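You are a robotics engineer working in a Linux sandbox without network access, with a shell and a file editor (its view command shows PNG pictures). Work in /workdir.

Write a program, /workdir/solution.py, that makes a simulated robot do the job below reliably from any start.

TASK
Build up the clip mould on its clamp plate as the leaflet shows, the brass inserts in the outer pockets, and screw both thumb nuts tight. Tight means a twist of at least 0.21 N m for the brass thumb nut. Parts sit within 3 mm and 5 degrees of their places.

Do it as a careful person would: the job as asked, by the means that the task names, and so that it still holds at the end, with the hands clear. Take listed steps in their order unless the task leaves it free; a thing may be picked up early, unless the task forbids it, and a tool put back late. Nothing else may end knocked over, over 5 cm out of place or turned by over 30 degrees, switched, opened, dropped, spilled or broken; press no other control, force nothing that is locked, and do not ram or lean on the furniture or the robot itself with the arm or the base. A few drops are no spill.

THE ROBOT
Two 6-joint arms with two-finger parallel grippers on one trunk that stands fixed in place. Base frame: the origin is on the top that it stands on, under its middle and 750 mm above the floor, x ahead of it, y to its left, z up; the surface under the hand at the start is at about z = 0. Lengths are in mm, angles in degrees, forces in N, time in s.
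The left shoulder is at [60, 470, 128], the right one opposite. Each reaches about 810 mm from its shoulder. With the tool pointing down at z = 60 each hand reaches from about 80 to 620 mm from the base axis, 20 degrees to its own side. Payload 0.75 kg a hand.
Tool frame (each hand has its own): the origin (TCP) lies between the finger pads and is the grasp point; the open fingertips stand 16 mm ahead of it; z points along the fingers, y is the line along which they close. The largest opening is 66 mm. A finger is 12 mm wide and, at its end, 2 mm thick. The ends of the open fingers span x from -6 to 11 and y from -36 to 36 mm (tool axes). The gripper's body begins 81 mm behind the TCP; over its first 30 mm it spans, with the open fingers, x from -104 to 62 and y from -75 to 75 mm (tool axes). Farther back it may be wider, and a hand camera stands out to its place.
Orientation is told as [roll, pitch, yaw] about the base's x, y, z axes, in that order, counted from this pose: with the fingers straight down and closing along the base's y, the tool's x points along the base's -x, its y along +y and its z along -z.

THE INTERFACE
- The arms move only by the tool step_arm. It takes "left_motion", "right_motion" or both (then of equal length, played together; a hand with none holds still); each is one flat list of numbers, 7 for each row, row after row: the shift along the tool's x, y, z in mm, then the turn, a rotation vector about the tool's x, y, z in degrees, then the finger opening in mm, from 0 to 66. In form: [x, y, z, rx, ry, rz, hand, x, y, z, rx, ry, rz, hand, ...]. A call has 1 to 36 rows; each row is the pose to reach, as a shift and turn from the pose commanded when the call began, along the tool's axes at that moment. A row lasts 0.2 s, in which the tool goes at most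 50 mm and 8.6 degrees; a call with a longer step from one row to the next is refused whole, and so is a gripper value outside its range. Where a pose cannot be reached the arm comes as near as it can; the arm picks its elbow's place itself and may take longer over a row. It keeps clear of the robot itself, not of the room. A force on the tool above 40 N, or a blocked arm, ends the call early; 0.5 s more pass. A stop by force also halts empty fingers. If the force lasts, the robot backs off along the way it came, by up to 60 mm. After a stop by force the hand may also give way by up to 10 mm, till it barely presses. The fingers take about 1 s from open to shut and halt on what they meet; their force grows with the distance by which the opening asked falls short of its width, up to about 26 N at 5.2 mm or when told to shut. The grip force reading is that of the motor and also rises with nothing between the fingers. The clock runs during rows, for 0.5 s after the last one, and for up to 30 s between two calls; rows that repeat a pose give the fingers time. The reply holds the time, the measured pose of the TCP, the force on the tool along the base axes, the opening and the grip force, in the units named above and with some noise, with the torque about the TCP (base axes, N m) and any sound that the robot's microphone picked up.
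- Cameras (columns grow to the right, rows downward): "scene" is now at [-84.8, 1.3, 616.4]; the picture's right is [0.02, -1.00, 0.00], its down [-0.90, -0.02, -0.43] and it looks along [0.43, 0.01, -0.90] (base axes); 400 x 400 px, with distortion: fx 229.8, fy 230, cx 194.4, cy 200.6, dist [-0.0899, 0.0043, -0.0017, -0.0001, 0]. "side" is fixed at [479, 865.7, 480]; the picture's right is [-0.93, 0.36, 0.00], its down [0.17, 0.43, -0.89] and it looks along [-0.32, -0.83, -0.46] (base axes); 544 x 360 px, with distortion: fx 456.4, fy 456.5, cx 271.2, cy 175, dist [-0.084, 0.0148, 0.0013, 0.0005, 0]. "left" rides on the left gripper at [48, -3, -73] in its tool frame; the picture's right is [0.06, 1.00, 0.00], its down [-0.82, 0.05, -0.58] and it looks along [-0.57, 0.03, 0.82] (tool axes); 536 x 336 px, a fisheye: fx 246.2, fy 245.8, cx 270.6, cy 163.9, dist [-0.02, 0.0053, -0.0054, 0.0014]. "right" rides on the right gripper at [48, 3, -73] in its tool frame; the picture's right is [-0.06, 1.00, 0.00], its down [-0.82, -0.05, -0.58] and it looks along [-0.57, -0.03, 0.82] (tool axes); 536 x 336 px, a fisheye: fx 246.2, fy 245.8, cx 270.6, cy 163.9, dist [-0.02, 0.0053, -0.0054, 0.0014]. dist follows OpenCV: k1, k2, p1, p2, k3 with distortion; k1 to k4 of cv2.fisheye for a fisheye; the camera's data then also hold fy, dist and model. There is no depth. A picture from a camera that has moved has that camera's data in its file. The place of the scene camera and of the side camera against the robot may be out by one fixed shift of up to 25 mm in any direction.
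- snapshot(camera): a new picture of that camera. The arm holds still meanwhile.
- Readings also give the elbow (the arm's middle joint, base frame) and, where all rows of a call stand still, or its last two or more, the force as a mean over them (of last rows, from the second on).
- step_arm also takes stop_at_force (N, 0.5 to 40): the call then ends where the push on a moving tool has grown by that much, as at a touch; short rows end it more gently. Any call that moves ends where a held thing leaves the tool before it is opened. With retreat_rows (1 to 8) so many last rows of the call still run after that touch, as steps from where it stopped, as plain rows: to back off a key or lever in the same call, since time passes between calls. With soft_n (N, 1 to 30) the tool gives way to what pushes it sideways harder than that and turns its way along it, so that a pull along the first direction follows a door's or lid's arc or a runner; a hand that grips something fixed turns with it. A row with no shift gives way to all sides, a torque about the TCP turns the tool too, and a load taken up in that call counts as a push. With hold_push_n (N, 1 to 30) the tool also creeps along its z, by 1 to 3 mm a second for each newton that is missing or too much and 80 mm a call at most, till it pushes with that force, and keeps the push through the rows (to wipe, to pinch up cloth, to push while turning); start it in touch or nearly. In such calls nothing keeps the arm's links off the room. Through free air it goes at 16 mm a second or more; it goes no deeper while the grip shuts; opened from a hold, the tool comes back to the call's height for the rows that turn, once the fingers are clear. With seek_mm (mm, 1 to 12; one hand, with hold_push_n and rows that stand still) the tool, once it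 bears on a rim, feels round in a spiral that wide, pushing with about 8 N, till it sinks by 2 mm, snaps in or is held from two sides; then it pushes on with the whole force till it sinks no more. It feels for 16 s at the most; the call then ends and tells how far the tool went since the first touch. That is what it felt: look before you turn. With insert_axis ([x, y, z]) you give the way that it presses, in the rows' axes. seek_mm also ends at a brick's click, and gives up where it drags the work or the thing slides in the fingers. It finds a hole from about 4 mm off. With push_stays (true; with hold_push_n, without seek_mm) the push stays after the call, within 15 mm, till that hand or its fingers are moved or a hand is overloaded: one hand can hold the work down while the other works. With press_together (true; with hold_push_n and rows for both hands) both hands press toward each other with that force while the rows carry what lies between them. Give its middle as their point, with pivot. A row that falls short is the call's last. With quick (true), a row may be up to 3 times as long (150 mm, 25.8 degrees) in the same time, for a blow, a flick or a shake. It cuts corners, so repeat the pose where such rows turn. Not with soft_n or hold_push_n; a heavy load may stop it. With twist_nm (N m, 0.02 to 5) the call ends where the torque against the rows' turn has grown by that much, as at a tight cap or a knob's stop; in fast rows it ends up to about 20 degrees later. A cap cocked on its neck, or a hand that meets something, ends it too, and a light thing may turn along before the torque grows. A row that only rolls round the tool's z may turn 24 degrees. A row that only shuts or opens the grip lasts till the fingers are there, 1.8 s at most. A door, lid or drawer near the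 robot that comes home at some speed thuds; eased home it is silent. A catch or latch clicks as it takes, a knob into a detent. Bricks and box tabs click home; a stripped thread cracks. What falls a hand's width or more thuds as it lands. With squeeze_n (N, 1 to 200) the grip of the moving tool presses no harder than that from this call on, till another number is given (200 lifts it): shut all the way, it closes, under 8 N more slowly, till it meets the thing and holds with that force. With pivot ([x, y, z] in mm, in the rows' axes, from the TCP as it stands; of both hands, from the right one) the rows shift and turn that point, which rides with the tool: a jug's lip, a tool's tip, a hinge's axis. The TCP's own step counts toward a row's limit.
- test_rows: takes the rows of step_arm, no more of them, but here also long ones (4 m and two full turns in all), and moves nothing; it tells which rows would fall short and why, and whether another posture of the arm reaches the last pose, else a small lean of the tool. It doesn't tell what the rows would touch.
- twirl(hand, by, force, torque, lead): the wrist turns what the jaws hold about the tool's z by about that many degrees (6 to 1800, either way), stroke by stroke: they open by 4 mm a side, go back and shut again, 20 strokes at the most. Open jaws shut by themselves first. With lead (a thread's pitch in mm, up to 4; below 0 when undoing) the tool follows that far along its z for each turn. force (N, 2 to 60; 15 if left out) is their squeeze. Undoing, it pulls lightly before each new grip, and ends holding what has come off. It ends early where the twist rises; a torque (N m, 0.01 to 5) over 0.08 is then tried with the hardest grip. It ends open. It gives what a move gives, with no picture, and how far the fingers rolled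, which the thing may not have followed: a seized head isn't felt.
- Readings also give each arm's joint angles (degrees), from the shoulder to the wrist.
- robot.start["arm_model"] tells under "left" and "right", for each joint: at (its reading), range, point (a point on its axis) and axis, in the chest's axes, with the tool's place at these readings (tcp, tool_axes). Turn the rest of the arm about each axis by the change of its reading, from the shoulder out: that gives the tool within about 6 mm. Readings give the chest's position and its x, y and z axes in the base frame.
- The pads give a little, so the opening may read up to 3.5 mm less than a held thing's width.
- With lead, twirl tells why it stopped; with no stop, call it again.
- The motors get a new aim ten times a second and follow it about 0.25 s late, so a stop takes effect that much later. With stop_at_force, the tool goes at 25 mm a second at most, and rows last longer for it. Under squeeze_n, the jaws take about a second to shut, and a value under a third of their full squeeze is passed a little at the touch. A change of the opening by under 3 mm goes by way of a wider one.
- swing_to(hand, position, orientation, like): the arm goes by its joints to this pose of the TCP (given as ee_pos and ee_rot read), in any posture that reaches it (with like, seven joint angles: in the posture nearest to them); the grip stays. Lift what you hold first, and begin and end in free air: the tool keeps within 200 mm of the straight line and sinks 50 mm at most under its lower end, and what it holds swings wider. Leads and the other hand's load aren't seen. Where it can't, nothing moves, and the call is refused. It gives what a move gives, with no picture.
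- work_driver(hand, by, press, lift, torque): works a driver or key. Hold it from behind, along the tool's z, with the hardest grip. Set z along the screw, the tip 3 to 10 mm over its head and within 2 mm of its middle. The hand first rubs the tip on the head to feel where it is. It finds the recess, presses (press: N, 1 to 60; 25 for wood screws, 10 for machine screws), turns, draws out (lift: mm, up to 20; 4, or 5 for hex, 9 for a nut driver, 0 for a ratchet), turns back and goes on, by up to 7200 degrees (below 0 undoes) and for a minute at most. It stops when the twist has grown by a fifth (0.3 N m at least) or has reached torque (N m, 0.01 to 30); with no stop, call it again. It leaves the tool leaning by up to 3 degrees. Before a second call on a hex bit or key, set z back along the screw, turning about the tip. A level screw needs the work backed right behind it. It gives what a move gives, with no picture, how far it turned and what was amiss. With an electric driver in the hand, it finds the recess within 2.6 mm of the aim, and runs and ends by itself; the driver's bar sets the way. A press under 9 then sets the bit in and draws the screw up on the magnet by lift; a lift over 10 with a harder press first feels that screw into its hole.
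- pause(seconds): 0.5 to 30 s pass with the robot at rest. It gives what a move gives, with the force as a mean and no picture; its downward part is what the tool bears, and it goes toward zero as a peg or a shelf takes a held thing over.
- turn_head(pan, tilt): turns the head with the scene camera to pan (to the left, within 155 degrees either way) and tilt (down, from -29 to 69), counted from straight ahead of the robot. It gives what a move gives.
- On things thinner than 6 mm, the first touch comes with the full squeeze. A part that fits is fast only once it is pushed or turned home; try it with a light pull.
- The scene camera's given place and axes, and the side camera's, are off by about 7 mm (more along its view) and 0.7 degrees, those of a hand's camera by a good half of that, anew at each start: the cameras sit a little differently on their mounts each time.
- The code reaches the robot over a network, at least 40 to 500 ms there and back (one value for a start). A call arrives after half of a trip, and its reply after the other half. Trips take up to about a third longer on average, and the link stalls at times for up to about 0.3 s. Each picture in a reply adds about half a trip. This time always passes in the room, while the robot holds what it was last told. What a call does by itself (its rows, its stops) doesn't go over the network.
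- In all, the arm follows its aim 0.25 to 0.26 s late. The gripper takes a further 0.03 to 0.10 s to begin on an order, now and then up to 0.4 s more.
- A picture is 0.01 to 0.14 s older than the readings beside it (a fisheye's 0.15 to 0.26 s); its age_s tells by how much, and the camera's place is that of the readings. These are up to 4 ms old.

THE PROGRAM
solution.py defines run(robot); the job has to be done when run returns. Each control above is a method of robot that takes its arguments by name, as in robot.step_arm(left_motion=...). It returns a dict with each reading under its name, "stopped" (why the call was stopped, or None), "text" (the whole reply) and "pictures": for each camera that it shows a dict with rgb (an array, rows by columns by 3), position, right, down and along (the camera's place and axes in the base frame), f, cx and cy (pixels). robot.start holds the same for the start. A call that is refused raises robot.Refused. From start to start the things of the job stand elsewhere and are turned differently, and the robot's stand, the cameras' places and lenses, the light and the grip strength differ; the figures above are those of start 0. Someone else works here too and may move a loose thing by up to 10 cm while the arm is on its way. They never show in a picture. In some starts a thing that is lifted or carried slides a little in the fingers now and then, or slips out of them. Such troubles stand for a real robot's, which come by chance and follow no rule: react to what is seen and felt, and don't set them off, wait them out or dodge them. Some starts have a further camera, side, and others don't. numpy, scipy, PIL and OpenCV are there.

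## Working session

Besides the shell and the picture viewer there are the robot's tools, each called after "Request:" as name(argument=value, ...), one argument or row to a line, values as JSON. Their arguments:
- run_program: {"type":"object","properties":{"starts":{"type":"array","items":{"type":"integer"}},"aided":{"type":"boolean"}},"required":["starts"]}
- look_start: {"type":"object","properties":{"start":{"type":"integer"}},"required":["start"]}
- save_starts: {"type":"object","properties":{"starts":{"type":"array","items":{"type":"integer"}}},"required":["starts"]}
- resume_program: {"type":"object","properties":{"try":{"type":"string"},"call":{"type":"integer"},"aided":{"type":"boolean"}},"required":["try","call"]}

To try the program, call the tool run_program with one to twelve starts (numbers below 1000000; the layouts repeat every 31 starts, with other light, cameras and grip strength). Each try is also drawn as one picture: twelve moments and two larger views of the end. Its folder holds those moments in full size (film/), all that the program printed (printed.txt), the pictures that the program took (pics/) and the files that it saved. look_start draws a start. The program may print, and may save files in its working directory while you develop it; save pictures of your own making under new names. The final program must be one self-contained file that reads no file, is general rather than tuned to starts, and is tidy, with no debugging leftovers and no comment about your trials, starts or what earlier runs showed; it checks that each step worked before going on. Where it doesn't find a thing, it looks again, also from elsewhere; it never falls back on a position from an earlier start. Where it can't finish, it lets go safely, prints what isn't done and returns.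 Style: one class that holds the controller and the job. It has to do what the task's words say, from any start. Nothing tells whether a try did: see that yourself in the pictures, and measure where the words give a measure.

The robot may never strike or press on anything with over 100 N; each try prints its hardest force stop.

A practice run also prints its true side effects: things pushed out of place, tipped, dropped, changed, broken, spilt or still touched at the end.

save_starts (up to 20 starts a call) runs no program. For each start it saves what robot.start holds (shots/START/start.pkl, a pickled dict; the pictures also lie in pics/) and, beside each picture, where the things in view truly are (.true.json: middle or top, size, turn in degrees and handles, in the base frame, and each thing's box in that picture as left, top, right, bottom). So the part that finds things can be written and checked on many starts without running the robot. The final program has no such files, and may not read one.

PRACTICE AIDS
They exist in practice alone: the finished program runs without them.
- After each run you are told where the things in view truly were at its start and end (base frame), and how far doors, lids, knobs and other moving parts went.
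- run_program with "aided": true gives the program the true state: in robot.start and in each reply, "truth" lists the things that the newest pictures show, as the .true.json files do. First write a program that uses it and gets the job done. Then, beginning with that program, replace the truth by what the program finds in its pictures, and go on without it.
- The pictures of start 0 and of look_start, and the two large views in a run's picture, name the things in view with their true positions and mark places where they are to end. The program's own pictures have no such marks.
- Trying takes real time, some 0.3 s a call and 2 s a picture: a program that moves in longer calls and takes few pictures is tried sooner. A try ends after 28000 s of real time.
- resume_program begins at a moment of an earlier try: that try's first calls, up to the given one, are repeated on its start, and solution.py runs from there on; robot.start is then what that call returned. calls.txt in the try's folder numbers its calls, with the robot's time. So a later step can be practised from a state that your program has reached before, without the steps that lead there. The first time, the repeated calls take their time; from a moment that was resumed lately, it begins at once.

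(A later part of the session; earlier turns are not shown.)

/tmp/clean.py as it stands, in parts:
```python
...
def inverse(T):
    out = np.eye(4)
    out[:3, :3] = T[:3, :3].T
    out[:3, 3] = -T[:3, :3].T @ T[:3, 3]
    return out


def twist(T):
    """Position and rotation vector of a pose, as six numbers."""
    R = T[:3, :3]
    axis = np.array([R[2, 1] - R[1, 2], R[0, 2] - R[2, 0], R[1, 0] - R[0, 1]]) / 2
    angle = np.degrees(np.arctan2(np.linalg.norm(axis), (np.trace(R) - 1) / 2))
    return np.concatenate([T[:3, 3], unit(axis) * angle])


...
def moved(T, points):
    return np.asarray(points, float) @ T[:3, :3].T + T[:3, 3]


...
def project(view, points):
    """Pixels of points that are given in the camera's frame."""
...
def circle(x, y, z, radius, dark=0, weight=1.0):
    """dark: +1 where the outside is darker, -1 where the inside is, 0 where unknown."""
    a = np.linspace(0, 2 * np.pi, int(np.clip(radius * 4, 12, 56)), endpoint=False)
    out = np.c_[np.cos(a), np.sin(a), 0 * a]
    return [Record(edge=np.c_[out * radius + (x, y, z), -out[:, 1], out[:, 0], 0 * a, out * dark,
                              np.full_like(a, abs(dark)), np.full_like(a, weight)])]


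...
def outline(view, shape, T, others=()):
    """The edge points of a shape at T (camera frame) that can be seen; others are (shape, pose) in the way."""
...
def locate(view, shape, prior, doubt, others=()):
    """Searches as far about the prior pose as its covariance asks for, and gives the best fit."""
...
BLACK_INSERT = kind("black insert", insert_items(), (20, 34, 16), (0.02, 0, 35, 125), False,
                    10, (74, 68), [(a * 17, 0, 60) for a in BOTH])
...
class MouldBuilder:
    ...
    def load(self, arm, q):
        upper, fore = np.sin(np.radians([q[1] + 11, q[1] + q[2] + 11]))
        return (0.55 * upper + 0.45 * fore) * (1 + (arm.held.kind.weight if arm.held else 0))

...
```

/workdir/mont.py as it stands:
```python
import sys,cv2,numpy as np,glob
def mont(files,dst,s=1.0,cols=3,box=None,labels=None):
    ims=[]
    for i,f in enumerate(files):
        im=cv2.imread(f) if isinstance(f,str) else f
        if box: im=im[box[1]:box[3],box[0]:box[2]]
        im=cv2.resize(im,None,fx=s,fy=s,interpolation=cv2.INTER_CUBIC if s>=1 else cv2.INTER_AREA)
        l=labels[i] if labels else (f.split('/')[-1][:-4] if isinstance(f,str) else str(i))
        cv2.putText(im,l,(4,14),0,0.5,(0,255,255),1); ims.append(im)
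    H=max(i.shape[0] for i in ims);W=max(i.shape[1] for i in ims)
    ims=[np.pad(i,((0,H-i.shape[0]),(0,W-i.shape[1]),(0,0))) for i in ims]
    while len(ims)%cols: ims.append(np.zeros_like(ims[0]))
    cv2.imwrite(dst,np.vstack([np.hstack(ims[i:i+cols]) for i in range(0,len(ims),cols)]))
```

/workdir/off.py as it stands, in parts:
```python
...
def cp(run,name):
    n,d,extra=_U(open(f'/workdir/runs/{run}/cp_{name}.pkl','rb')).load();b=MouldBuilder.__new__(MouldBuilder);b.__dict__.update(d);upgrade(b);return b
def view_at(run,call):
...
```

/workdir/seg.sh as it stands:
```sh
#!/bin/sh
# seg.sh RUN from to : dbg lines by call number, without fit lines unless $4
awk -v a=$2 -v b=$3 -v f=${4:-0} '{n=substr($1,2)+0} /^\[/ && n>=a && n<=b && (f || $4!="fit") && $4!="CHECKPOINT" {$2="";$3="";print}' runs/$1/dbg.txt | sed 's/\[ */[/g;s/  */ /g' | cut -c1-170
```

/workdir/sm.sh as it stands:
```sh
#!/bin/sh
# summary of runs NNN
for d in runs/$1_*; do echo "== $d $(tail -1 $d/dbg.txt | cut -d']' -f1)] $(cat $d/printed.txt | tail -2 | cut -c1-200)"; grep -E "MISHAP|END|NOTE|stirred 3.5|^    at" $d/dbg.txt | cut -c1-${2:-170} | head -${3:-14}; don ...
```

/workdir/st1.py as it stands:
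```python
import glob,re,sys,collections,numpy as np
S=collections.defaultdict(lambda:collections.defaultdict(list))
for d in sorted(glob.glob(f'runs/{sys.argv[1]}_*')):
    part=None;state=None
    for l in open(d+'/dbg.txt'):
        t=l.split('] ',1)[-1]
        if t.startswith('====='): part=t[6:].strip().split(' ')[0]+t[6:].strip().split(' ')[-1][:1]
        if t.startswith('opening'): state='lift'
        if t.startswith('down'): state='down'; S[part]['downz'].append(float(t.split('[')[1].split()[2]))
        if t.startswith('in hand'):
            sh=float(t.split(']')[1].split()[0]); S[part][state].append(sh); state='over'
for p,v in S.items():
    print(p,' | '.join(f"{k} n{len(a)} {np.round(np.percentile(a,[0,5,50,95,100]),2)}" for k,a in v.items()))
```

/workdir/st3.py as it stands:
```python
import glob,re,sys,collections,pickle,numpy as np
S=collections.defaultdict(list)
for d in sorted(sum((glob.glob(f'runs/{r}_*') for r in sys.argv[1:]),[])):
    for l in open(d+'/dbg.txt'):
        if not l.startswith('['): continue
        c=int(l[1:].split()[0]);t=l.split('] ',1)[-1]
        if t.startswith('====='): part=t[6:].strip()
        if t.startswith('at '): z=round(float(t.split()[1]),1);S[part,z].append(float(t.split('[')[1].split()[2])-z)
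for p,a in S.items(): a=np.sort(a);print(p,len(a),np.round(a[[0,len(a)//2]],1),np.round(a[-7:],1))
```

```bash
cd /workdir && ./sm.sh 027 150 12 | grep -v "^    at" ; python st1.py 027; python st3.py 027
```

```text
== runs/027_start12   0.15  0.25  0.24  0.31  0.34  0.38  0.46] The mould is built up and both thumb nuts are tight.
[225 719s 102c] MISHAP RuntimeError('it is not where it was')
== runs/027_start16  0.32 0.42] The mould is built up and both thumb nuts are tight.
[165 579s 85c] MISHAP RuntimeError('it is not where it was')
== runs/027_start18  0.3  0.36 0.41] The mould is built up and both thumb nuts are tight.
[50 320s 61c] MISHAP RuntimeError('it is not where it was')
== runs/027_start19  0.29 0.33 0.32 0.47] The mould is built up and both thumb nuts are tight.
[42 260s 45c] MISHAP RuntimeError('it is not where it was')
== runs/027_start20 [674 1904s 149c] The mould is built up and both thumb nuts are tight.
== runs/027_start21   0.18  0.21  0.23  0.32  0.46] The mould is built up and both thumb nuts are tight.
== runs/027_start22  0.34 0.37 0.37] The mould is built up and both thumb nuts are tight.
[65 310s 47c] MISHAP RuntimeError('it is not where it was')
[168 584s 86c] MISHAP RuntimeError('stopped in row 6 (left hand): the held thing left the tool; the commanded pose is now the measured one')
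[215 727s 102c] MISHAP RuntimeError('stopped in row 6 (right hand): the held thing left the tool; the commanded pose is now the measured one')
[259 872s 114c]   stirred 3.5 [-5.22  3.56 11.77 -0.14  0.46  0.01]
[308 1015s 124c] MISHAP RuntimeError('it does not go in')
[428 1310s 146c] MISHAP RuntimeError('stopped in row 6 (right hand): the held thing left the tool; the commanded pose is now the measured one')
== runs/027_start23 [600 1535s 132c] The mould is built up and both thumb nuts are tight.
== runs/027_start24  0.32 0.31 0.4  0.47] The mould is built up and both thumb nuts are tight.
== runs/027_start25 [722 1777s 142c] The mould is built up and both thumb nuts are tight.
[331 945s 114c] MISHAP RuntimeError('stopped in row 5 (left hand): the arm was blocked; the commanded pose is now the measured one')
== runs/027_start33   0.14  0.16  0.2   0.26  0.26  0.3   0.34  0.41] The mould is built up and both thumb nuts are tight.
[457 1252s 141c]   stirred 3.5 [ 6.87  1.02  7.29 -0.71 -0.57  0.34]
== runs/027_start7 [792 2391s 273c] The mould is built up and both thumb nuts are tight.
[131 486s 70c] MISHAP RuntimeError('it is not where it was')
[178 702s 125c] MISHAP RuntimeError('it is not where it was')
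[312 1164s 209c] MISHAP RuntimeError('stopped in row 6 (right hand): the held thing left the tool; the commanded pose is now the measured one')
[388 1391s 232c]   stirred 3.5 [-1.56 -0.51 37.7  -0.24  0.97 -0.37]
[460 1571s 245c] NOTE heard thud
[460 1571s 245c] MISHAP RuntimeError('stopped in row 11 (right hand): the held thing left the tool; the commanded pose is now the measured one')
spacers lift n27 [0.71 0.72 0.92 0.99 0.99] | over n51 [0.79 0.8  0.89 0.94 0.97] | downz n24 [-0.59 -0.54 -0.    0.56  1.37] | down n24 [0.75 0.77 0.92 0.97 0.98]
ejectorp lift n13 [0.69 0.7  0.73 0.76 0.77] | over n25 [0.69 0.69 0.73 0.76 0.76] | downz n12 [0.33 0.34 0.56 1.09 1.27] | down n12 [0.72 0.72 0.76 0.78 0.79]
springs lift n26 [0.82 0.84 0.94 0.96 1.  ] | over n50 [0.82 0.84 0.92 0.98 1.  ] | downz n24 [-1.17 -1.08 -0.5   0.34  0.7 ] | down n24 [0.64 0.66 0.9  1.   1.  ]
corep lift n13 [0.89 0.9  0.93 0.97 0.99] | over n25 [0.89 0.9  0.92 0.95 0.95] | downz n12 [-0.52 -0.36  0.02  0.48  0.49] | down n12 [0.86 0.87 0.94 0.97 0.98]
brassi lift n27 [0.87 0.89 0.95 0.97 0.98] | over n53 [0.73 0.77 0.91 0.96 0.99] | downz n24 [-1.15 -1.02 -0.42 -0.08 -0.03] | down n24 [0.77 0.77 0.89 0.97 0.97]
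blacki lift n28 [0.64 0.66 0.88 0.95 0.95] | over n56 [0.7  0.76 0.92 0.96 0.97] | downz n26 [-1.65 -1.62 -0.6   0.08  1.35] | down n26 [0.65 0.69 0.81 0.93 0.93]
coverp lift n12 [0.74 0.75 0.86 0.94 0.96] | over n24 [0.78 0.78 0.86 0.91 0.91] | downz n12 [-0.77 -0.75 -0.32 -0.08 -0.06] | down n12 [0.85 0.86 0.89 0.94 0.95]
sprueb lift n16 [0.75 0.81 0.89 0.98 1.  ] | over n28 [0.74 0.76 0.84 0.97 0.99] | downz n12 [-1.48 -1.02 -0.06  0.23  0.25] | down n12 [0.69 0.72 0.83 0.96 0.98]
locatingr lift n14 [0.82 0.86 0.9  0.93 0.94] | over n25 [0.77 0.78 0.85 0.9  0.91] | downz n12 [-1.44 -0.91  0.22  0.64  0.66] | down n12 [0.64 0.67 0.79 0.88 0.9 ]
washerw lift n34 [0.66 0.66 0.81 0.91 0.93] | over n58 [0.63 0.67 0.78 0.87 0.89] | downz n24 [-1.83 -1.26 -0.35  0.43  0.96] | down n24 [0.58 0.66 0.74 0.92 1.  ]
thumbn lift n33 [0.84 0.87 0.9  0.95 1.  ] | over n59 [0.73 0.76 0.86 0.95 1.  ] | downz n24 [-1.18 -0.82 -0.08  0.44  0.49] | down n24 [0.76 0.77 0.88 0.95 0.98]
('spacer', 96.3) 24 [-5.4 -3.9] [-3.5 -3.4 -3.2 -3.  -2.7 -2.6 -2.2]
('spacer', 71.5) 24 [-5.2 -3.8] [-3.4 -3.2 -3.2 -3.1 -2.2 -2.  -1.7]
('spacer', 6.0) 24 [-5.6 -3.9] [-3.4 -3.3 -3.2 -3.2 -3.  -2.8 -2.7]
('ejector plate', 16.0) 12 [-5.7 -4.1] [-4.2 -4.1 -3.9 -3.8 -3.7 -3.4 -3. ]
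('spring', 42.0) 24 [-5.2 -3.5] [-3.2 -3.2 -2.9 -2.8 -2.8 -2.4 -2.4]
('core plate', 62.3) 12 [-6.5 -3.9] [-4.3 -3.9 -3.7 -3.7 -3.5 -3.5 -3.4]
('core plate', 37.5) 12 [-5.7 -4.3] [-4.5 -4.3 -4.2 -4.  -4.  -4.  -1. ]
('core plate', 24.0) 12 [-5.5 -3.9] [-4.1 -3.9 -3.9 -3.6 -3.6 -3.2 -2.2]
('core plate', 17.5) 12 [-4.4 -3.7] [-3.7 -3.7 -3.6 -3.5 -3.4 -3.3 -3.2]
('brass insert', 14.0) 25 [-6.8 -4.2] [-3.6 -3.5 -3.5 -3.5 -2.5 -0.8  0.4]
('brass insert', 8.0) 24 [-5.7 -3.9] [-3.4 -3.4 -3.3 -2.9 -2.6 -1.7 -1.6]
('black insert', 14.0) 26 [-6.7 -3.8] [-3.5 -3.4 -3.1 -2.4 -2.2 -2.2  0.9]
('black insert', 8.0) 26 [-6.4 -3.9] [-3.6 -3.5 -3.3 -2.9 -2.6 -2.3 -2.2]
('cover plate', 44.3) 12 [-6.9 -3.5] [-3.5 -3.5 -3.5 -2.1 -1.9 -1.2 -0.4]
('cover plate', 19.5) 12 [-6.4 -3.5] [-3.7 -3.5 -3.3 -3.3 -3.  -1.  -0.4]
('cover plate', 8.0) 12 [-5.5 -3.6] [-3.7 -3.6 -3.6 -3.2 -3.2 -3.2 -3. ]
('sprue bush', 11.5) 12 [-7.4 -4.1] [-4.2 -4.1 -3.4 -3.3 -3.1 -3.  -2.7]
('locating ring', 14.0) 12 [-5.8 -4.6] [-4.6 -4.6 -4.1 -3.8 -3.6 -3.3 -2.9]
('washer', 22.3) 24 [-7.  -3.7] [-3.3 -3.2 -3.2 -3.1 -2.9 -2.  -1.9]
('thumb nut', 7.8) 25 [-7.4 -4. ] [-3.5 -3.4 -2.9 -2.8 -2.7  0.3  1.1]
```

```bash
cd /workdir && ./seg.sh 027_start22 245 345; echo; ./seg.sh 027_start25 318 345; echo; ./seg.sh 027_start33 445 475
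```

```text
[248 gripping at [1.02 -0.2 0.19 -0.1 0.18 -0.04]
[249 opening 33.8 34.0
[251 in hand [1.2 -0. 0.3 0.1 -0.5 -0.1] 0.93 0.36 n 68 2
[251 held [3.3 -0.08 25.48 0.18 0.93 -0.13] seating 7.8 turn 180 best 5.4 left
[253 in hand [-0.6 0. 0.9 -0. 0.1 0.1] 0.92 0.37 n 68 2
[253 seen 0.8673317183261435 [-0.54 0.92 32.28 -0.01 0.8 0.09]
[255 in hand [0.1 -0. -0.4 0. 0.1 -0.1] 0.92 0.39 n 61 2
[255 seen 0.861953056171533 [-0.3 -0.07 19.09 -0.17 0.33 0.25]
[255 settled [-0.3 -0.07 19.09 -0.17 0.33 0.25]
[256 at 14.0 [-1.54 0.07 13.25 0.22 0.29 -0.16]
[257 stirred 1.5 [-4.01 0.5 12.58 0.22 0.59 -0.07]
[258 stirred 2.5 [-4.45 1.95 11.94 -0.04 0.42 0. ]
[259 stirred 3.5 [-5.22 3.56 11.77 -0.14 0.46 0.01]
[263 in hand [0. -0. -0.2 -0.1 -9.6 0.2] 0.85 0.30 n 61 15
[263 seen 0.868231355518008 [4.43 -1.54 28.69 0.07 -9.71 -0.12]
[265 in hand [0.3 -0. -0.4 -0. 0.3 0. ] 0.85 0.39 n 61 2
[265 seen 0.8987992384508631 [0.53 0.18 17.4 0.08 -0.15 -0.07]
[265 settled [0.53 0.18 17.4 0.08 -0.15 -0.07]
[266 at 14.0 [0.05 0.2 8.79 -0.12 -0.16 -0.08]
[267 at 8.0 [-0.5 0.58 2.66 -0.12 -0.21 -0.05]
[268 down [-0.58 0.58 -1.02 -0.16 0.11 -0.09]
[269 in hand [0. -0.1 -0.2 -0. -0. 0.1] 0.97 0.43 n 49 2
[269 seen True [-0.31 0.32 -0.68 -0.11 0.2 -0.09]
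[273 inspect brass insert 0.81 58 [0.53 -0.29 -0.31 0.18 0.4 -0. ]
[273 ===== black insert
[273 plan black insert right [137. -173.] cost 0.0 w 34.0 lean 0 turn 0 (17, 0, 60) q 0
[275 plan black insert right [140. -170.] cost 0.0 w 34.0 lean 0 turn 0 (17, 0, 60) q 0
[279 gripping at [-0.17 0.31 -0.03 -0.04 0.39 0.42]
[280 opening 33.8 34.0
[282 in hand [-0.4 -0.1 0.4 -0. -0.2 0. ] 0.66 0.28 n 48 15
[282 held [2.82 0.05 25.95 0.12 0.81 -0.01] seating 5.1 turn 0 best 5.4 left
[284 in hand [-0.1 -0. 0.1 -0. -0.2 0.1] 0.95 0.31 n 69 2
[284 seen 0.8502787853598353 [1.11 -0.05 25.19 0.26 -0.07 -0.32]
[286 in hand [0. -0. 0. -0. -0.2 0. ] 0.96 0.28 n 69 2
[286 seen 0.8236013154207755 [1.65 0.93 22.6 0.08 -0.32 -0.1 ]
[288 settled [0.3 0.23 19.89 0.08 -0.19 0.18]
[289 at 14.0 [0.08 -1. 11.79 -0.09 -0.23 -0.24]
[290 stirred 1.5 [-0.47 -0.63 5.44 0.22 0.3 -0.21]
[291 at 8.0 [-0.59 0.38 2.45 0.12 -0.02 0. ]
[292 down [-0.36 0.09 1.35 -0.04 -0.12 -0.03]
[293 in hand [6.1 0. -7.5 0. -16. -0. ] 0.77 0.20 n 42 15
[293 seen True [-1.85 0.26 9.6 -0. -16.13 0.07]
[297 in hand [-4.9 0. 11.1 -0.1 18.1 0.2] 0.89 0.29 n 67 15
[297 seen 0.8715655766470427 [1.62 -1.52 17.58 -1.53 13.41 -0.7 ]
[299 in hand [0. 0. -0. -0. -0.1 -0. ] 0.87 0.29 n 65 2
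[299 seen 0.8715322505028784 [0.83 0.84 18.86 0.05 0.22 0.29]
[301 settled [-0.3 -0.29 18.66 0.03 0.09 -0.05]
[302 at 14.000000000000014 [-0.51 -0.71 11.61 0.04 -0.5 -0.53]
[303 stirred 1.5 [0.21 -0.56 6.37 0.14 -0.24 -0.51]
[304 at 8.000000000000014 [0.41 0.13 4.18 -0.17 -0.21 -0.03]
[305 down [0.89 0. -1.29 -0.19 -0.19 -0.01]
[306 in hand [7.6 -0.1 -9. 0.1 -14.2 -0.1] 0.77 0.19 n 42 15
[306 seen True [-2.79 0.04 8.72 -0.26 -14.32 0.15]
[308 MISHAP RuntimeError('it does not go in')
[310 held [9.13 0.17 16.54 0.02 13.36 0.2 ] seating inf turn 0 best 5.4 left
[310 relay [4.18 120. -60. 90. ] 0
[312 in hand [-5.2 0.2 10.4 -0.1 12.8 -0. ] 0.83 0.28 n 63 15
[314 set down [1.15 0.8 -1.2 -0.1 0.05 0.09]
[317 plan black insert left [119. -59.] cost 0.0 w 34.0 lean 0 turn 180 (-17, 0, 60) q 0
[320 plan black insert left [119. -61.] cost 0.0 w 34.0 lean 0 turn 180 (-17, 0, 60) q 0
[327 gripping at [-0.44 0.05 1.12 0.09 0.02 -0.21]
[328 opening 33.8 34.0
[330 in hand [-0.2 0.1 0.2 -0.1 -0.2 0.1] 0.90 0.28 n 66 2
[330 held [3.21 -0.1 24.7 0.09 0.46 0.06] seating 6.7 turn 180 best 5.4 left
[332 in hand [0.1 0. -0. -0.1 -0.4 0.1] 0.96 0.23 n 70 2
[332 seen 0.8300354425950024 [0.87 -1.08 26.94 -0.38 -0.15 0.01]
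[334 in hand [0. 0. -0.1 -0. -0.2 -0. ] 0.95 0.26 n 70 2
[334 seen 0.8085361203347554 [1.81 0.33 20.14 -0.25 -0.15 0.03]
[337 settled [-0.28 -1.3 18.28 -0.38 0.29 0.09]
[338 at 14.0 [0.7 -0.93 14.87 -0.22 -0.21 0.07]
[339 stirred 1.5 [-0.51 -1.29 8.53 -0.65 0.81 -0.06]
[340 at 8.0 [0.12 -0.41 1.64 -0.22 0.13 0.09]
[341 down [-0.01 -0.15 -0.54 -0.04 -0.34 0.11]
[342 in hand [0.1 -0.1 -0.3 -0. -0.1 0. ] 0.92 0.28 n 49 2
[342 seen True [0.02 -0.26 -0.37 -0.14 -0.49 0.1 ]

[318 in hand [0. -0.1 -0.2 -0.1 0. 0.1] 0.81 0.26 n 43 2
[318 seen True [0.54 0.2 -0.85 0.31 0.05 -0.11]
[322 inspect black insert 0.91 65 [0.4 -0.22 -0.19 0.14 -0.35 0.02]
[322 ===== cover plate
[322 plan cover plate left [425. 33.] cost 3.1 w 56.0 lean 0 turn 180 (0, 0, 68) q 0
[324 plan cover plate left [424. 34.] cost 2.8 w 56.0 lean 0 turn 180 (0, 0, 68) q 0
[327 gripping at [0.63 0.27 -0.92 0.16 0.02 -0.06]
[328 opening 55.9 56.0
[330 in hand [0.2 0. -0.9 0. 0. 0.1] 0.87 0.30 n 113 2
[330 held [2.43 0.18 22.8 -0.05 -0.01 0.16] seating 0.3 turn 180 best 0.3 left
[331 STOPPED step_arm stopped in row 5 (left hand): the arm was blocked; the commanded pose is now the measured one
[331 MISHAP RuntimeError('stopped in row 5 (left hand): the arm was blocked; the commanded pose is now the measured one')
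[333 held [2.43 0.18 22.8 -0.05 -0.01 0.16] seating 0.3 turn 180 best 0.3 left
[335 in hand [0.6 0.2 -0.2 -0. -0.2 -0.1] 0.85 0.29 n 111 2
[335 seen 0.8389458940371943 [-3.28 -101.17 45.65 -1.15 1.55 -0.01]
[338 in hand [0. -0. -0. -0. -0. -0.] 0.90 0.27 n 118 2
[338 seen 0.0 [-0.58 0.26 51.91 0.1 -0.14 -0.11]
[338 settled [-0.58 0.26 51.91 0.1 -0.14 -0.11]
[339 at 44.3 [-0.04 0.53 40.81 0.09 -0.14 -0.18]
[341 at 19.5 [0.41 0.23 13.14 -0.02 0.09 -0.08]
[342 at 8.0 [0.16 -0.06 3.66 0.02 -0.17 -0.01]
[343 down [0.46 -0.23 -0.73 0.03 -0.3 -0.1 ]
[344 in hand [0.1 -0. 0. 0.1 0.3 -0. ] 0.85 0.36 n 99 2
[344 seen True [0.29 -0.27 -0.64 -0.03 -0.05 -0.09]

[446 in hand [0.6 -0.1 -0.3 -0.1 0.1 0. ] 0.90 0.35 n 61 2
[446 held [2.85 0.2 22.89 -0.04 0.22 0.04] seating 0.1 turn 210 best 0.0 left
[448 in hand [0.4 -0. -0.7 -0. -0.1 0. ] 0.84 0.39 n 56 2
[448 seen 0.7993425164807335 [-0.92 1.32 20.41 -0.03 0.03 -0.04]
[450 in hand [0.1 0. -0.2 -0. 0.1 -0. ] 0.86 0.36 n 57 2
[450 seen 0.7954673683733658 [-1.24 0.98 15.29 -0.11 0.08 -0. ]
[453 settled [0.27 -0.58 11.43 -0.1 0.09 -0.2 ]
[454 at 7.800000000000011 [2.2 -0.73 8.13 -0.13 -0.71 -0.19]
[455 stirred 1.5 [4.52 -0.2 8.1 -0.23 -0.9 -0.06]
[456 stirred 2.5 [4.67 0.4 7.86 -0.32 -0.51 0.1 ]
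[457 stirred 3.5 [6.87 1.02 7.29 -0.71 -0.57 0.34]
[461 in hand [0.5 0.1 -0.5 0.1 11.8 -0. ] 0.95 0.33 n 65 15
[461 seen 0.797669100242097 [-3.62 0.24 21.39 -0.25 12.23 0.05]
[463 in hand [-0.1 0. 0.1 -0.1 -0. 0. ] 0.96 0.33 n 66 2
[463 seen 0.7803406300715692 [-0.85 0.01 13.44 -0.02 0.1 0.01]
[466 settled [-0.2 0.08 13.57 0.14 -0.13 -0.18]
[467 at 7.800000000000026 [-0.72 -0.47 4.27 -0.1 0.08 -0.1 ]
[468 down [-0.73 -0.2 0.01 -0.16 0.09 -0.01]
[469 in hand [0.2 -0. -0. -0. -0.1 0. ] 0.92 0.30 n 64 2
[469 seen True [-0.79 -0.13 0.09 -0.12 -0.02 -0. ]
[473 inspect thumb nut 0.94 79 [0.4 0.61 0.19 -0.57 0.38 0. ]
[473 ===== screw -66.0
```

```bash
cd /workdir && ./seg.sh 027_start7 290 500
```

```text
[290 opening 33.6 34.0
[292 in hand [-0.3 0. 0.1 -0. -0.4 0.2] 0.90 0.40 n 69 2
[292 held [3.49 -0.35 25.63 -0.35 0.7 0.2 ] seating 9.1 turn 0 best 5.4 left
[294 in hand [-0.2 -0.1 0.3 -0. -0. 0.2] 0.90 0.38 n 69 2
[294 seen 0.8795189894414868 [0.71 -0.35 26.82 0.07 -0.18 -0.18]
[296 in hand [-0.1 -0. 0.2 0. 0. 0.1] 0.86 0.34 n 66 2
[296 seen 0.8477664416251297 [0.06 -0.02 17.49 -0.02 0.11 0.05]
[296 settled [0.06 -0.02 17.49 -0.02 0.11 0.05]
[297 at 14.0 [0.24 0.43 10.38 -0.01 -0.03 0.1 ]
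[298 at 8.0 [0.16 0.66 6.27 0.11 -0.05 0.09]
[299 stirred 1.5 [0.46 0.38 -0.55 0.45 0.35 0.03]
[300 down [0.58 -0.03 -0.44 0.05 -0.17 0.07]
[301 in hand [0.1 0.1 -0.1 0.1 -0. -0.2] 0.91 0.39 n 51 2
[301 seen True [0.57 0.11 -0.45 0.01 -0.15 0.26]
[305 inspect brass insert 0.99 70 [0.21 -0.08 -0.38 0.07 0.19 0.2 ]
[305 ===== black insert
[305 plan black insert right [301. -152.] cost 0.1 w 34.0 lean 0 turn 0 (-17, 0, 60) q 0
[307 plan black insert right [298. -150.] cost 0.1 w 34.0 lean 0 turn 0 (-17, 0, 60) q 0
[310 gripping at [0.04 0.12 -0.85 0.05 0.09 -0.09]
[311 opening 33.6 34.0
[312 STOPPED step_arm stopped in row 6 (right hand): the held thing left the tool; the commanded pose is now the measured one
[312 MISHAP RuntimeError('stopped in row 6 (right hand): the held thing left the tool; the commanded pose is now the measured one')
[315 plan black insert right [165. -160.] cost 0.1 w 34.0 lean 0 turn 0 (-17, 0, 60) q 0
[317 plan black insert right [166. -161.] cost 0.1 w 34.0 lean 0 turn 0 (-17, 0, 60) q 0
[320 gripping at [0.37 -0.17 -0.22 0.25 -0.09 0.17]
[321 opening 33.6 34.0
[323 in hand [-0.2 -0. -0.4 -0. -0.5 0. ] 0.90 0.31 n 68 2
[323 held [2.58 -0.22 25.24 -0.36 0.48 0.05] seating 6.1 turn 0 best 5.4 right
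[325 in hand [-0. -0.1 0.2 0.1 -0.3 -0.1] 0.89 0.34 n 67 2
[325 seen 0.8918249850522567 [0.61 -0.13 28.78 0.1 -0.4 0.19]
[327 in hand [-0. -0. 0.2 0. -0.2 0. ] 0.95 0.26 n 70 2
[327 seen 0.8356964819078541 [-0.21 -0.7 18.39 0.02 -0.08 0.07]
[327 settled [-0.21 -0.7 18.39 0.02 -0.08 0.07]
[328 at 14.0 [0.01 -0.02 10.34 0.06 -0.05 0.14]
[329 at 8.0 [0.52 0.18 4.71 -0.08 -0.16 0.16]
[330 down [0.87 0.24 -1.24 0.17 -0.24 0. ]
[331 in hand [-0. 0.1 0.1 0. 0.1 -0.1] 0.86 0.27 n 43 2
[331 seen True [0.83 0.25 -1.21 0.13 -0.08 0.14]
[335 inspect black insert 0.95 64 [-0.03 0.29 -1.61 -0.23 0.64 -0.19]
[335 ===== black insert
[337 plan black insert right [297. -150.] cost 0.5 w 34.0 lean 0 turn 0 (17, 0, 60) q 0
[339 plan black insert right [297. -151.] cost 0.5 w 34.0 lean 0 turn 0 (17, 0, 60) q 0
[342 gripping at [-0.02 0.27 -0.98 0.04 -0.22 0.09]
[343 opening 33.6 34.0
[345 in hand [-0.7 -0.1 -0.5 0. -0.2 -0. ] 0.64 0.34 n 48 15
[345 held [2.39 -0.13 25.85 -0.38 0.05 0.05] seating 5.5 turn 0 best 5.4 left
[347 in hand [0. 0. -0.1 -0. -0.2 0. ] 0.74 0.30 n 55 2
[347 seen 0.9023931827130754 [-0.69 -0.96 28.19 0.24 0.01 0.02]
[349 in hand [0.1 0. -0.2 -0. -0.2 0. ] 0.79 0.32 n 59 2
[349 seen 0.8475783454727179 [-0.5 -0.69 19.91 0.19 -0.03 0.05]
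[350 settled [-0.43 -0.28 19.2 0.2 0.06 0.09]
[351 at 14.0 [0.44 -0.33 10.39 0.17 -0.09 0.05]
[352 at 8.0 [0.89 0.12 2.88 0.16 -0.07 0.12]
[353 down [1. 0.04 -1.24 0.11 -0.16 0.13]
[354 in hand [-0.1 -0.1 -5.3 0. 0.3 -0.1] 0.78 0.32 n 39 2
[354 seen True [1. -0.05 4.18 0.09 0.18 0.3 ]
[358 inspect black insert 0.90 65 [0.48 -0.29 -0.2 0.19 0.1 0.18]
[358 ===== cover plate
[358 plan cover plate left [423. 49.] cost 1.3 w 56.0 lean 0 turn 0 (0, 0, 68) q 0
[361 plan cover plate left [423. 46.] cost 1.5 w 56.0 lean 0 turn 0 (0, 0, 68) q 0
[371 gripping at [-0.55 -0.23 2.51 -0.01 -0.06 -0.2 ]
[372 opening 56.0 56.0
[374 in hand [0.3 0. 0.2 -0. 0.1 -0.1] 0.86 0.30 n 111 2
[374 held [3.88 0.2 20.28 0.04 -0.04 -0.09] seating 1.1 turn 180 best 0.3 left
[377 in hand [0.4 0.3 -0.1 -0.1 -0.1 0. ] 0.78 0.34 n 103 2
[377 seen 0.8017937198180356 [-1.58 -101.32 55.81 0.14 0.34 -0.24]
[380 in hand [-0.3 -0.1 0.1 -0.1 0.1 0. ] 0.91 0.35 n 118 2
[380 seen 0.0 [-0.7 -2.13 48.95 0.04 0.11 -0.23]
[383 settled [1.16 1.42 52.63 0.38 -0.73 -0.03]
[385 at 44.30000000000001 [0.09 -2.1 43.92 0.12 -0.13 -0.03]
[386 stirred 1.5 [0.4 -3.43 44.07 -0.04 -0.06 -0.33]
[387 stirred 2.5 [0.98 -4.2 43.96 -0.27 -0.03 -1.14]
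[388 stirred 3.5 [-1.56 -0.51 37.7 -0.24 0.97 -0.37]
[390 at 19.500000000000014 [-0.33 0.18 15.01 -0.02 -0.04 0.08]
[391 at 8.000000000000014 [-0.42 0.06 2.53 0.04 0.12 0.03]
[392 down [-0.25 0.12 -0.77 0.01 -0.08 0.06]
[393 in hand [0.1 0. -0.1 -0.1 -0. -0. ] 0.87 0.35 n 102 2
[393 seen True [-0.34 0.1 -0.53 0.08 -0.11 0.1 ]
[397 inspect cover plate 0.95 129 [0.4 -0.12 -0.17 -0.5 0.2 -0.26]
[397 ===== sprue bush
[397 plan sprue bush left [192. -6.] cost 30.2 w 24.0 lean 0 turn 0 (0, 0, 78.5) q 1
[399 plan sprue bush left [187. -8.] cost 30.2 w 24.0 lean 0 turn 0 (0, 0, 78.5) q 1
[403 gripping at [0.77 0.8 1.13 -0.02 -0.03 0.15]
[404 opening 22.8 24.0
[406 in hand [0.1 0.1 0.5 0. 0. 0.1] 0.83 0.31 n 54 2
[406 held [-10.9 -0.14 15.66 127.32 -0.19 -127.18] seating inf turn 0 best 4.7 right
[406 relay [12.18 120. 80. 90. ] 1
[408 in hand [-0.2 -0. 0.4 0. -0.3 -0. ] 0.91 0.37 n 59 2
[410 set down [2.21 0.7 0.09 0.18 0.14 0.04]
[413 plan sprue bush left [119. 80.] cost 16.3 w 24.0 lean 45 turn 0 (0, 0, 78.5) q 1
[413 travel left [120. 214. 135.] room [-1, -1, -1]
[416 plan sprue bush left [121. 83.] cost 16.3 w 24.0 lean 45 turn 0 (0, 0, 78.5) q 1
[420 gripping at [0.11 0.03 -0.27 0.12 0.04 0.16]
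[421 opening 22.8 24.0
[423 in hand [0. 0.1 0.6 -0.1 -0. 0.1] 0.94 0.32 n 64 2
[423 held [-6.88 0.13 28.99 -0.08 -44.89 0.09] seating 19.5 turn 210 best 4.7 right
[423 relay [12.29 120. -80. 270. ] 0
[426 in hand [0.1 -0. 0. 0. -0.1 -0. ] 0.99 0.28 n 67 2
[428 set down [1.21 -1.76 0.25 -0.28 -0.27 -0.22]
[431 plan sprue bush right [118. -81.] cost 0.0 w 24.0 lean 0 turn 180 (0, 0, 78.5) q 0
[434 plan sprue bush right [119. -79.] cost 0.0 w 24.0 lean 0 turn 180 (0, 0, 78.5) q 0
[437 gripping at [-0.48 0.16 -0.98 0. 0.18 -0.03]
[438 opening 22.8 24.0
[440 in hand [-0.7 -0. -0.9 0. 0.3 -0. ] 0.98 0.18 n 53 2
[440 held [2.71 -0.17 29.45 -0.39 0.01 0.07] seating 5.0 turn 330 best 4.7 right
[442 in hand [0. 0. 0.1 0. 0.2 -0. ] 0.84 0.35 n 46 15
[442 seen 0.9364923713430415 [-1.01 0.27 25.87 -0.08 0.13 0.11]
[444 in hand [-0.1 0. 0.1 0. 0.1 0. ] 0.77 0.29 n 43 15
[444 seen 0.9335617929258395 [-0.05 0.26 17.26 -0.06 0.22 0.09]
[444 settled [-0.05 0.26 17.26 -0.06 0.22 0.09]
[445 at 11.500000000000014 [0.17 0.23 4.15 -0.05 0.09 -0.17]
[446 down [0.27 0.38 -0.37 0.09 -0.35 -0.21]
[447 in hand [-0.3 -0. 0.2 0. 0.2 0. ] 0.74 0.27 n 32 15
[447 seen True [0.44 0.24 -0.76 0.09 -0.19 -0.17]
[451 inspect sprue bush 0.88 49 [0.22 0.12 -0.49 0.42 0.49 -0. ]
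[451 ===== locating ring
[451 plan locating ring right [365. -97.] cost 0.0 w 48.0 lean 0 turn 60 (0, 0, 90) q 0
[453 plan locating ring right [364. -97.] cost 0.0 w 48.0 lean 0 turn 60 (0, 0, 90) q 0
[456 gripping at [-0.41 0.04 -0.69 -0.14 -0.12 -0.07]
[457 opening 46.9 48.0
[459 in hand [-0. 0. -1.4 0.2 -0.1 -0. ] 0.93 0.30 n 111 2
[459 held [3.39 -0.17 17.18 -0.25 0.1 0.09] seating 6.0 turn 0 best 4.6 left
[460 STOPPED step_arm stopped in row 11 (right hand): the held thing left the tool; the commanded pose is now the measured one
[460 NOTE heard thud
[460 MISHAP RuntimeError('stopped in row 11 (right hand): the held thing left the tool; the commanded pose is now the measured one')
[464 inspect locating ring 0.27 33 [-1.08 -0.05 12.57 0. 0.79 0. ]
[466 inspect locating ring 0.31 39 [-1.35 -0.36 12.23 -0.12 -0.48 -0. ]
[468 inspect locating ring 0.22 24 [-0.81 0.76 12.88 -0.49 -0.3 -0. ]
[470 plan locating ring right [376. -100.] cost 0.0 w 48.0 lean 0 turn 60 (0, 0, 90) q 0
[472 plan locating ring right [376. -100.] cost 0.0 w 48.0 lean 0 turn 60 (0, 0, 90) q 0
[475 gripping at [0.26 -0.58 -0.83 0.07 0.03 -0.22]
[476 opening 46.2 48.0
[478 in hand [0.5 -0. -0.6 0.1 0. 0. ] 0.94 0.28 n 111 2
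[478 held [3.29 -0.12 18.16 -0.38 0.11 0.09] seating 4.8 turn 0 best 4.6 left
[480 in hand [-0. 0.1 0. 0. 0. 0. ] 0.79 0.39 n 94 15
[480 seen 0.8827316500738533 [-0.93 -0.01 28.02 0.19 0.21 -0.11]
[482 in hand [0. -0. -0. -0.1 -0.1 -0. ] 0.86 0.38 n 103 2
[482 seen 0.8359713478611905 [-0.79 0.08 18.27 0.34 0.21 -0.11]
[482 settled [-0.79 0.08 18.27 0.34 0.21 -0.11]
[483 at 14.0 [0.01 -0.04 9.34 0.17 0.27 0.02]
[484 down [1.28 -0.33 -0.34 -0.02 -0.21 -0.24]
[485 in hand [0.3 -0.3 -0.6 -0.1 -0.2 -0. ] 0.70 0.43 n 28 15
[485 seen True [0.73 -0.66 0.26 -0.06 -0.46 -0.26]
[489 inspect locating ring 0.63 39 [0.47 -0.26 0.71 0.08 -0.05 0. ]
[489 ===== washer
[489 plan washer right [448. -266.] cost 0.0 w 26.0 lean 0 turn 30 (-66.0, 0, 90) q 0
[491 plan washer right [447. -266.] cost 0.0 w 26.0 lean 0 turn 30 (-66.0, 0, 90) q 0
[494 gripping at [0.64 -0.33 -0.2 0.01 -0.12 -0.28]
[495 opening 24.8 26.0
[497 in hand [0.3 -0.1 0.5 0. 0. 0. ] 0.77 0.31 n 55 2
[497 held [2.73 -0.07 17.1 -0.41 -0.02 0.08] seating 6.2 turn 330 best 6.8 right
[499 in hand [-0.1 0.1 0.1 0. -0. -0. ] 0.81 0.31 n 58 2
[499 seen 0.8461607567146953 [-0.06 -0.21 36.08 0.06 -0.14 0.07]
```

```bash
cd /workdir && cat > t_a.py <<'E'
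from off import *
from mont import mont
import off
ims=[]
for run,c0,c,name in (('027_start22',286,293,'brass0'),('027_start22',299,306,'brass0'),('027_start7',349,354,'black1'),('027_start22',334,342,'brass0')):
    b=cp(run,name);C,F=pickle.load(open(f'runs/{run}/log.pkl','rb'));arm=b.arms[C[c-1][1]['camera']=='right']
    v0=view_at(run,c0);v=view_at(run,c);T=v0.fits[0][3];M=v.fits[-1][3]
    oth=[(b.mould,M)]
    r=locate(v,BLACK_INSERT.shape,T,(1,.7,1,.5,.6,.6),oth);r2=locate(v,BLACK_INSERT.shape,v.fits[0][3],(1,.7,1,.5,.6,.6),oth)
    for x in (r,r2):
        print(run,c,f'{x.share:.2f} {x.count:.0f} {x.rms:.2f}',twist(inverse(M)@x.T))
        o=outline(v,BLACK_INSERT.shape,x.T,oth);im=(255*(v.rgb[...,::-1]/255)**.6).astype(np.uint8);w=60;s=3
        p0=(project(v,moved(r.T,(0,0,14)))-(w,w)).astype(int)
        im=cv2.resize(im[p0[1]:p0[1]+2*w,p0[0]:p0[0]+2*w],None,fx=s,fy=s,interpolation=cv2.INTER_CUBIC)
        for q in o.pixels: cv2.circle(im,tuple(int(round(x*16)) for x in (q-p0+.5)*s-.5),14,(0,255,0),-1,cv2.LINE_AA,4)
        ims.append(im)
mont(ims,'/workdir/v/a.png',1,4)
C,F=pickle.load(open('runs/027_start25/log.pkl','rb'))
for n,k,r in C[328:333]:
    print(n,np.reshape(k.get('left_motion',[]),(-1,7))[:8].round(1),{a:r.get(a) for a in ('left_ee_pos','left_force','left_joint angles','clock')})
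E
python t_a.py
```

```text
027_start22 293 0.52 29 0.31 [17.39  0.14 61.04 -0.03 -0.02  0.09]
027_start22 293 0.79 43 0.22 [ 17.7    0.11  69.09   0.04 -23.59   0.09]
027_start22 306 0.59 33 0.35 [18.11  0.21 59.21 -0.31 -0.08  0.11]
027_start22 306 0.76 42 0.19 [ 18.41   0.12  67.37  -0.27 -25.61   0.17]
027_start7 354 0.66 36 0.27 [17.87 -0.02 59.39  0.12 -0.07  0.36]
027_start7 354 0.77 39 0.30 [17.9  -0.06 64.39  0.14  0.32  0.32]
027_start22 342 0.92 49 0.28 [ -17.      0.13   59.59   -0.8     0.4  -179.89]
027_start22 342 0.92 49 0.27 [ -16.99    0.14   59.64   -0.9     0.4  -179.92]
step_arm [[ -0.6   4.  -24.1  -2.   -0.1   0.    0. ]
 [ -1.1   7.  -48.4  -3.9  -0.2   0.1   0. ]
 [ -1.5   6.5 -56.7  -4.   -0.2   0.1   0. ]
 [ -1.8   5.9 -65.   -4.   -0.2   0.2   0. ]
 [ -1.8   5.9 -65.   -4.   -0.2   0.2   0. ]
 [ -1.8   5.9 -65.   -4.   -0.2   0.2   0. ]
 [ -1.8   5.9 -65.   -4.   -0.2   0.2   0. ]] {'left_ee_pos': [421.4, 28.7, 53.2], 'left_force': [3.8, -4.4, -7.9], 'left_joint angles': [50.2, 50.2, 0.0, 44.0, 1.4, 85.1, -87.5], 'clock': 620.9}
snapshot [] {'left_ee_pos': None, 'left_force': None, 'left_joint angles': None, 'clock': None}
step_arm [[   0.3   -3.1  -27.2   -1.1   -0.    -0.1    0. ]
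 [   0.9   -0.5  -60.8   -3.8   -0.2   -0.2    0. ]
 [   0.4   -0.7  -90.7   -5.8   -0.3   -0.1    0. ]
 [  -0.    -0.9 -120.5   -7.9   -0.3   -0.     0. ]
 [ -21.7  -14.7 -119.4   -6.6   -1.1   -4.6    0. ]
 [ -41.1  -29.6 -121.7   -5.6   -1.6   -9.3    0. ]
 [ -59.2  -46.1 -123.4   -4.6   -2.   -13.9    0. ]
 [ -76.   -64.1 -124.6   -3.6   -2.3  -18.6    0. ]] {'left_ee_pos': [420.4, 32.5, 92.1], 'left_force': [2.2, -3.7, -1.7], 'left_joint angles': [50.0, 47.8, 0.0, 41.0, 1.4, 89.9, -87.4], 'clock': 622.6}
step_arm [[0. 0. 0. 0. 0. 0. 0.]
 [0. 0. 0. 0. 0. 0. 0.]] {'left_ee_pos': [420.2, 32.4, 91.5], 'left_force': [1.8, -2.0, -0.4], 'left_joint angles': [50.0, 47.8, 0.0, 41.1, 1.4, 89.8, -87.4], 'clock': 623.6}
step_arm [[  0.   -0.6   1.9   1.4   0.1   0.    0. ]
 [ -0.2  -0.2 -10.5   1.4   0.1   0.1   0. ]
 [  0.3   0.2 -22.9   1.4   0.1  -0.1   0. ]
 [ -0.7   0.5 -66.5  -2.9  -0.1   0.    0. ]
 [ -0.9   0.1 -78.6  -4.1  -0.2   0.    0. ]
 [ -0.9   0.1 -78.6  -4.1  -0.2   0.    0. ]
 [ -0.9   0.1 -78.6  -4.1  -0.2   0.    0. ]
 [ -0.9   0.1 -78.6  -4.1  -0.2   0.    0. ]] {'left_ee_pos': [420.4, 34.4, 139.5], 'left_force': [1.4, -2.1, -8.4], 'left_joint angles': [49.9, 47.5, 0.0, 32.5, 1.5, 97.5, -87.4], 'clock': 625.7}
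```

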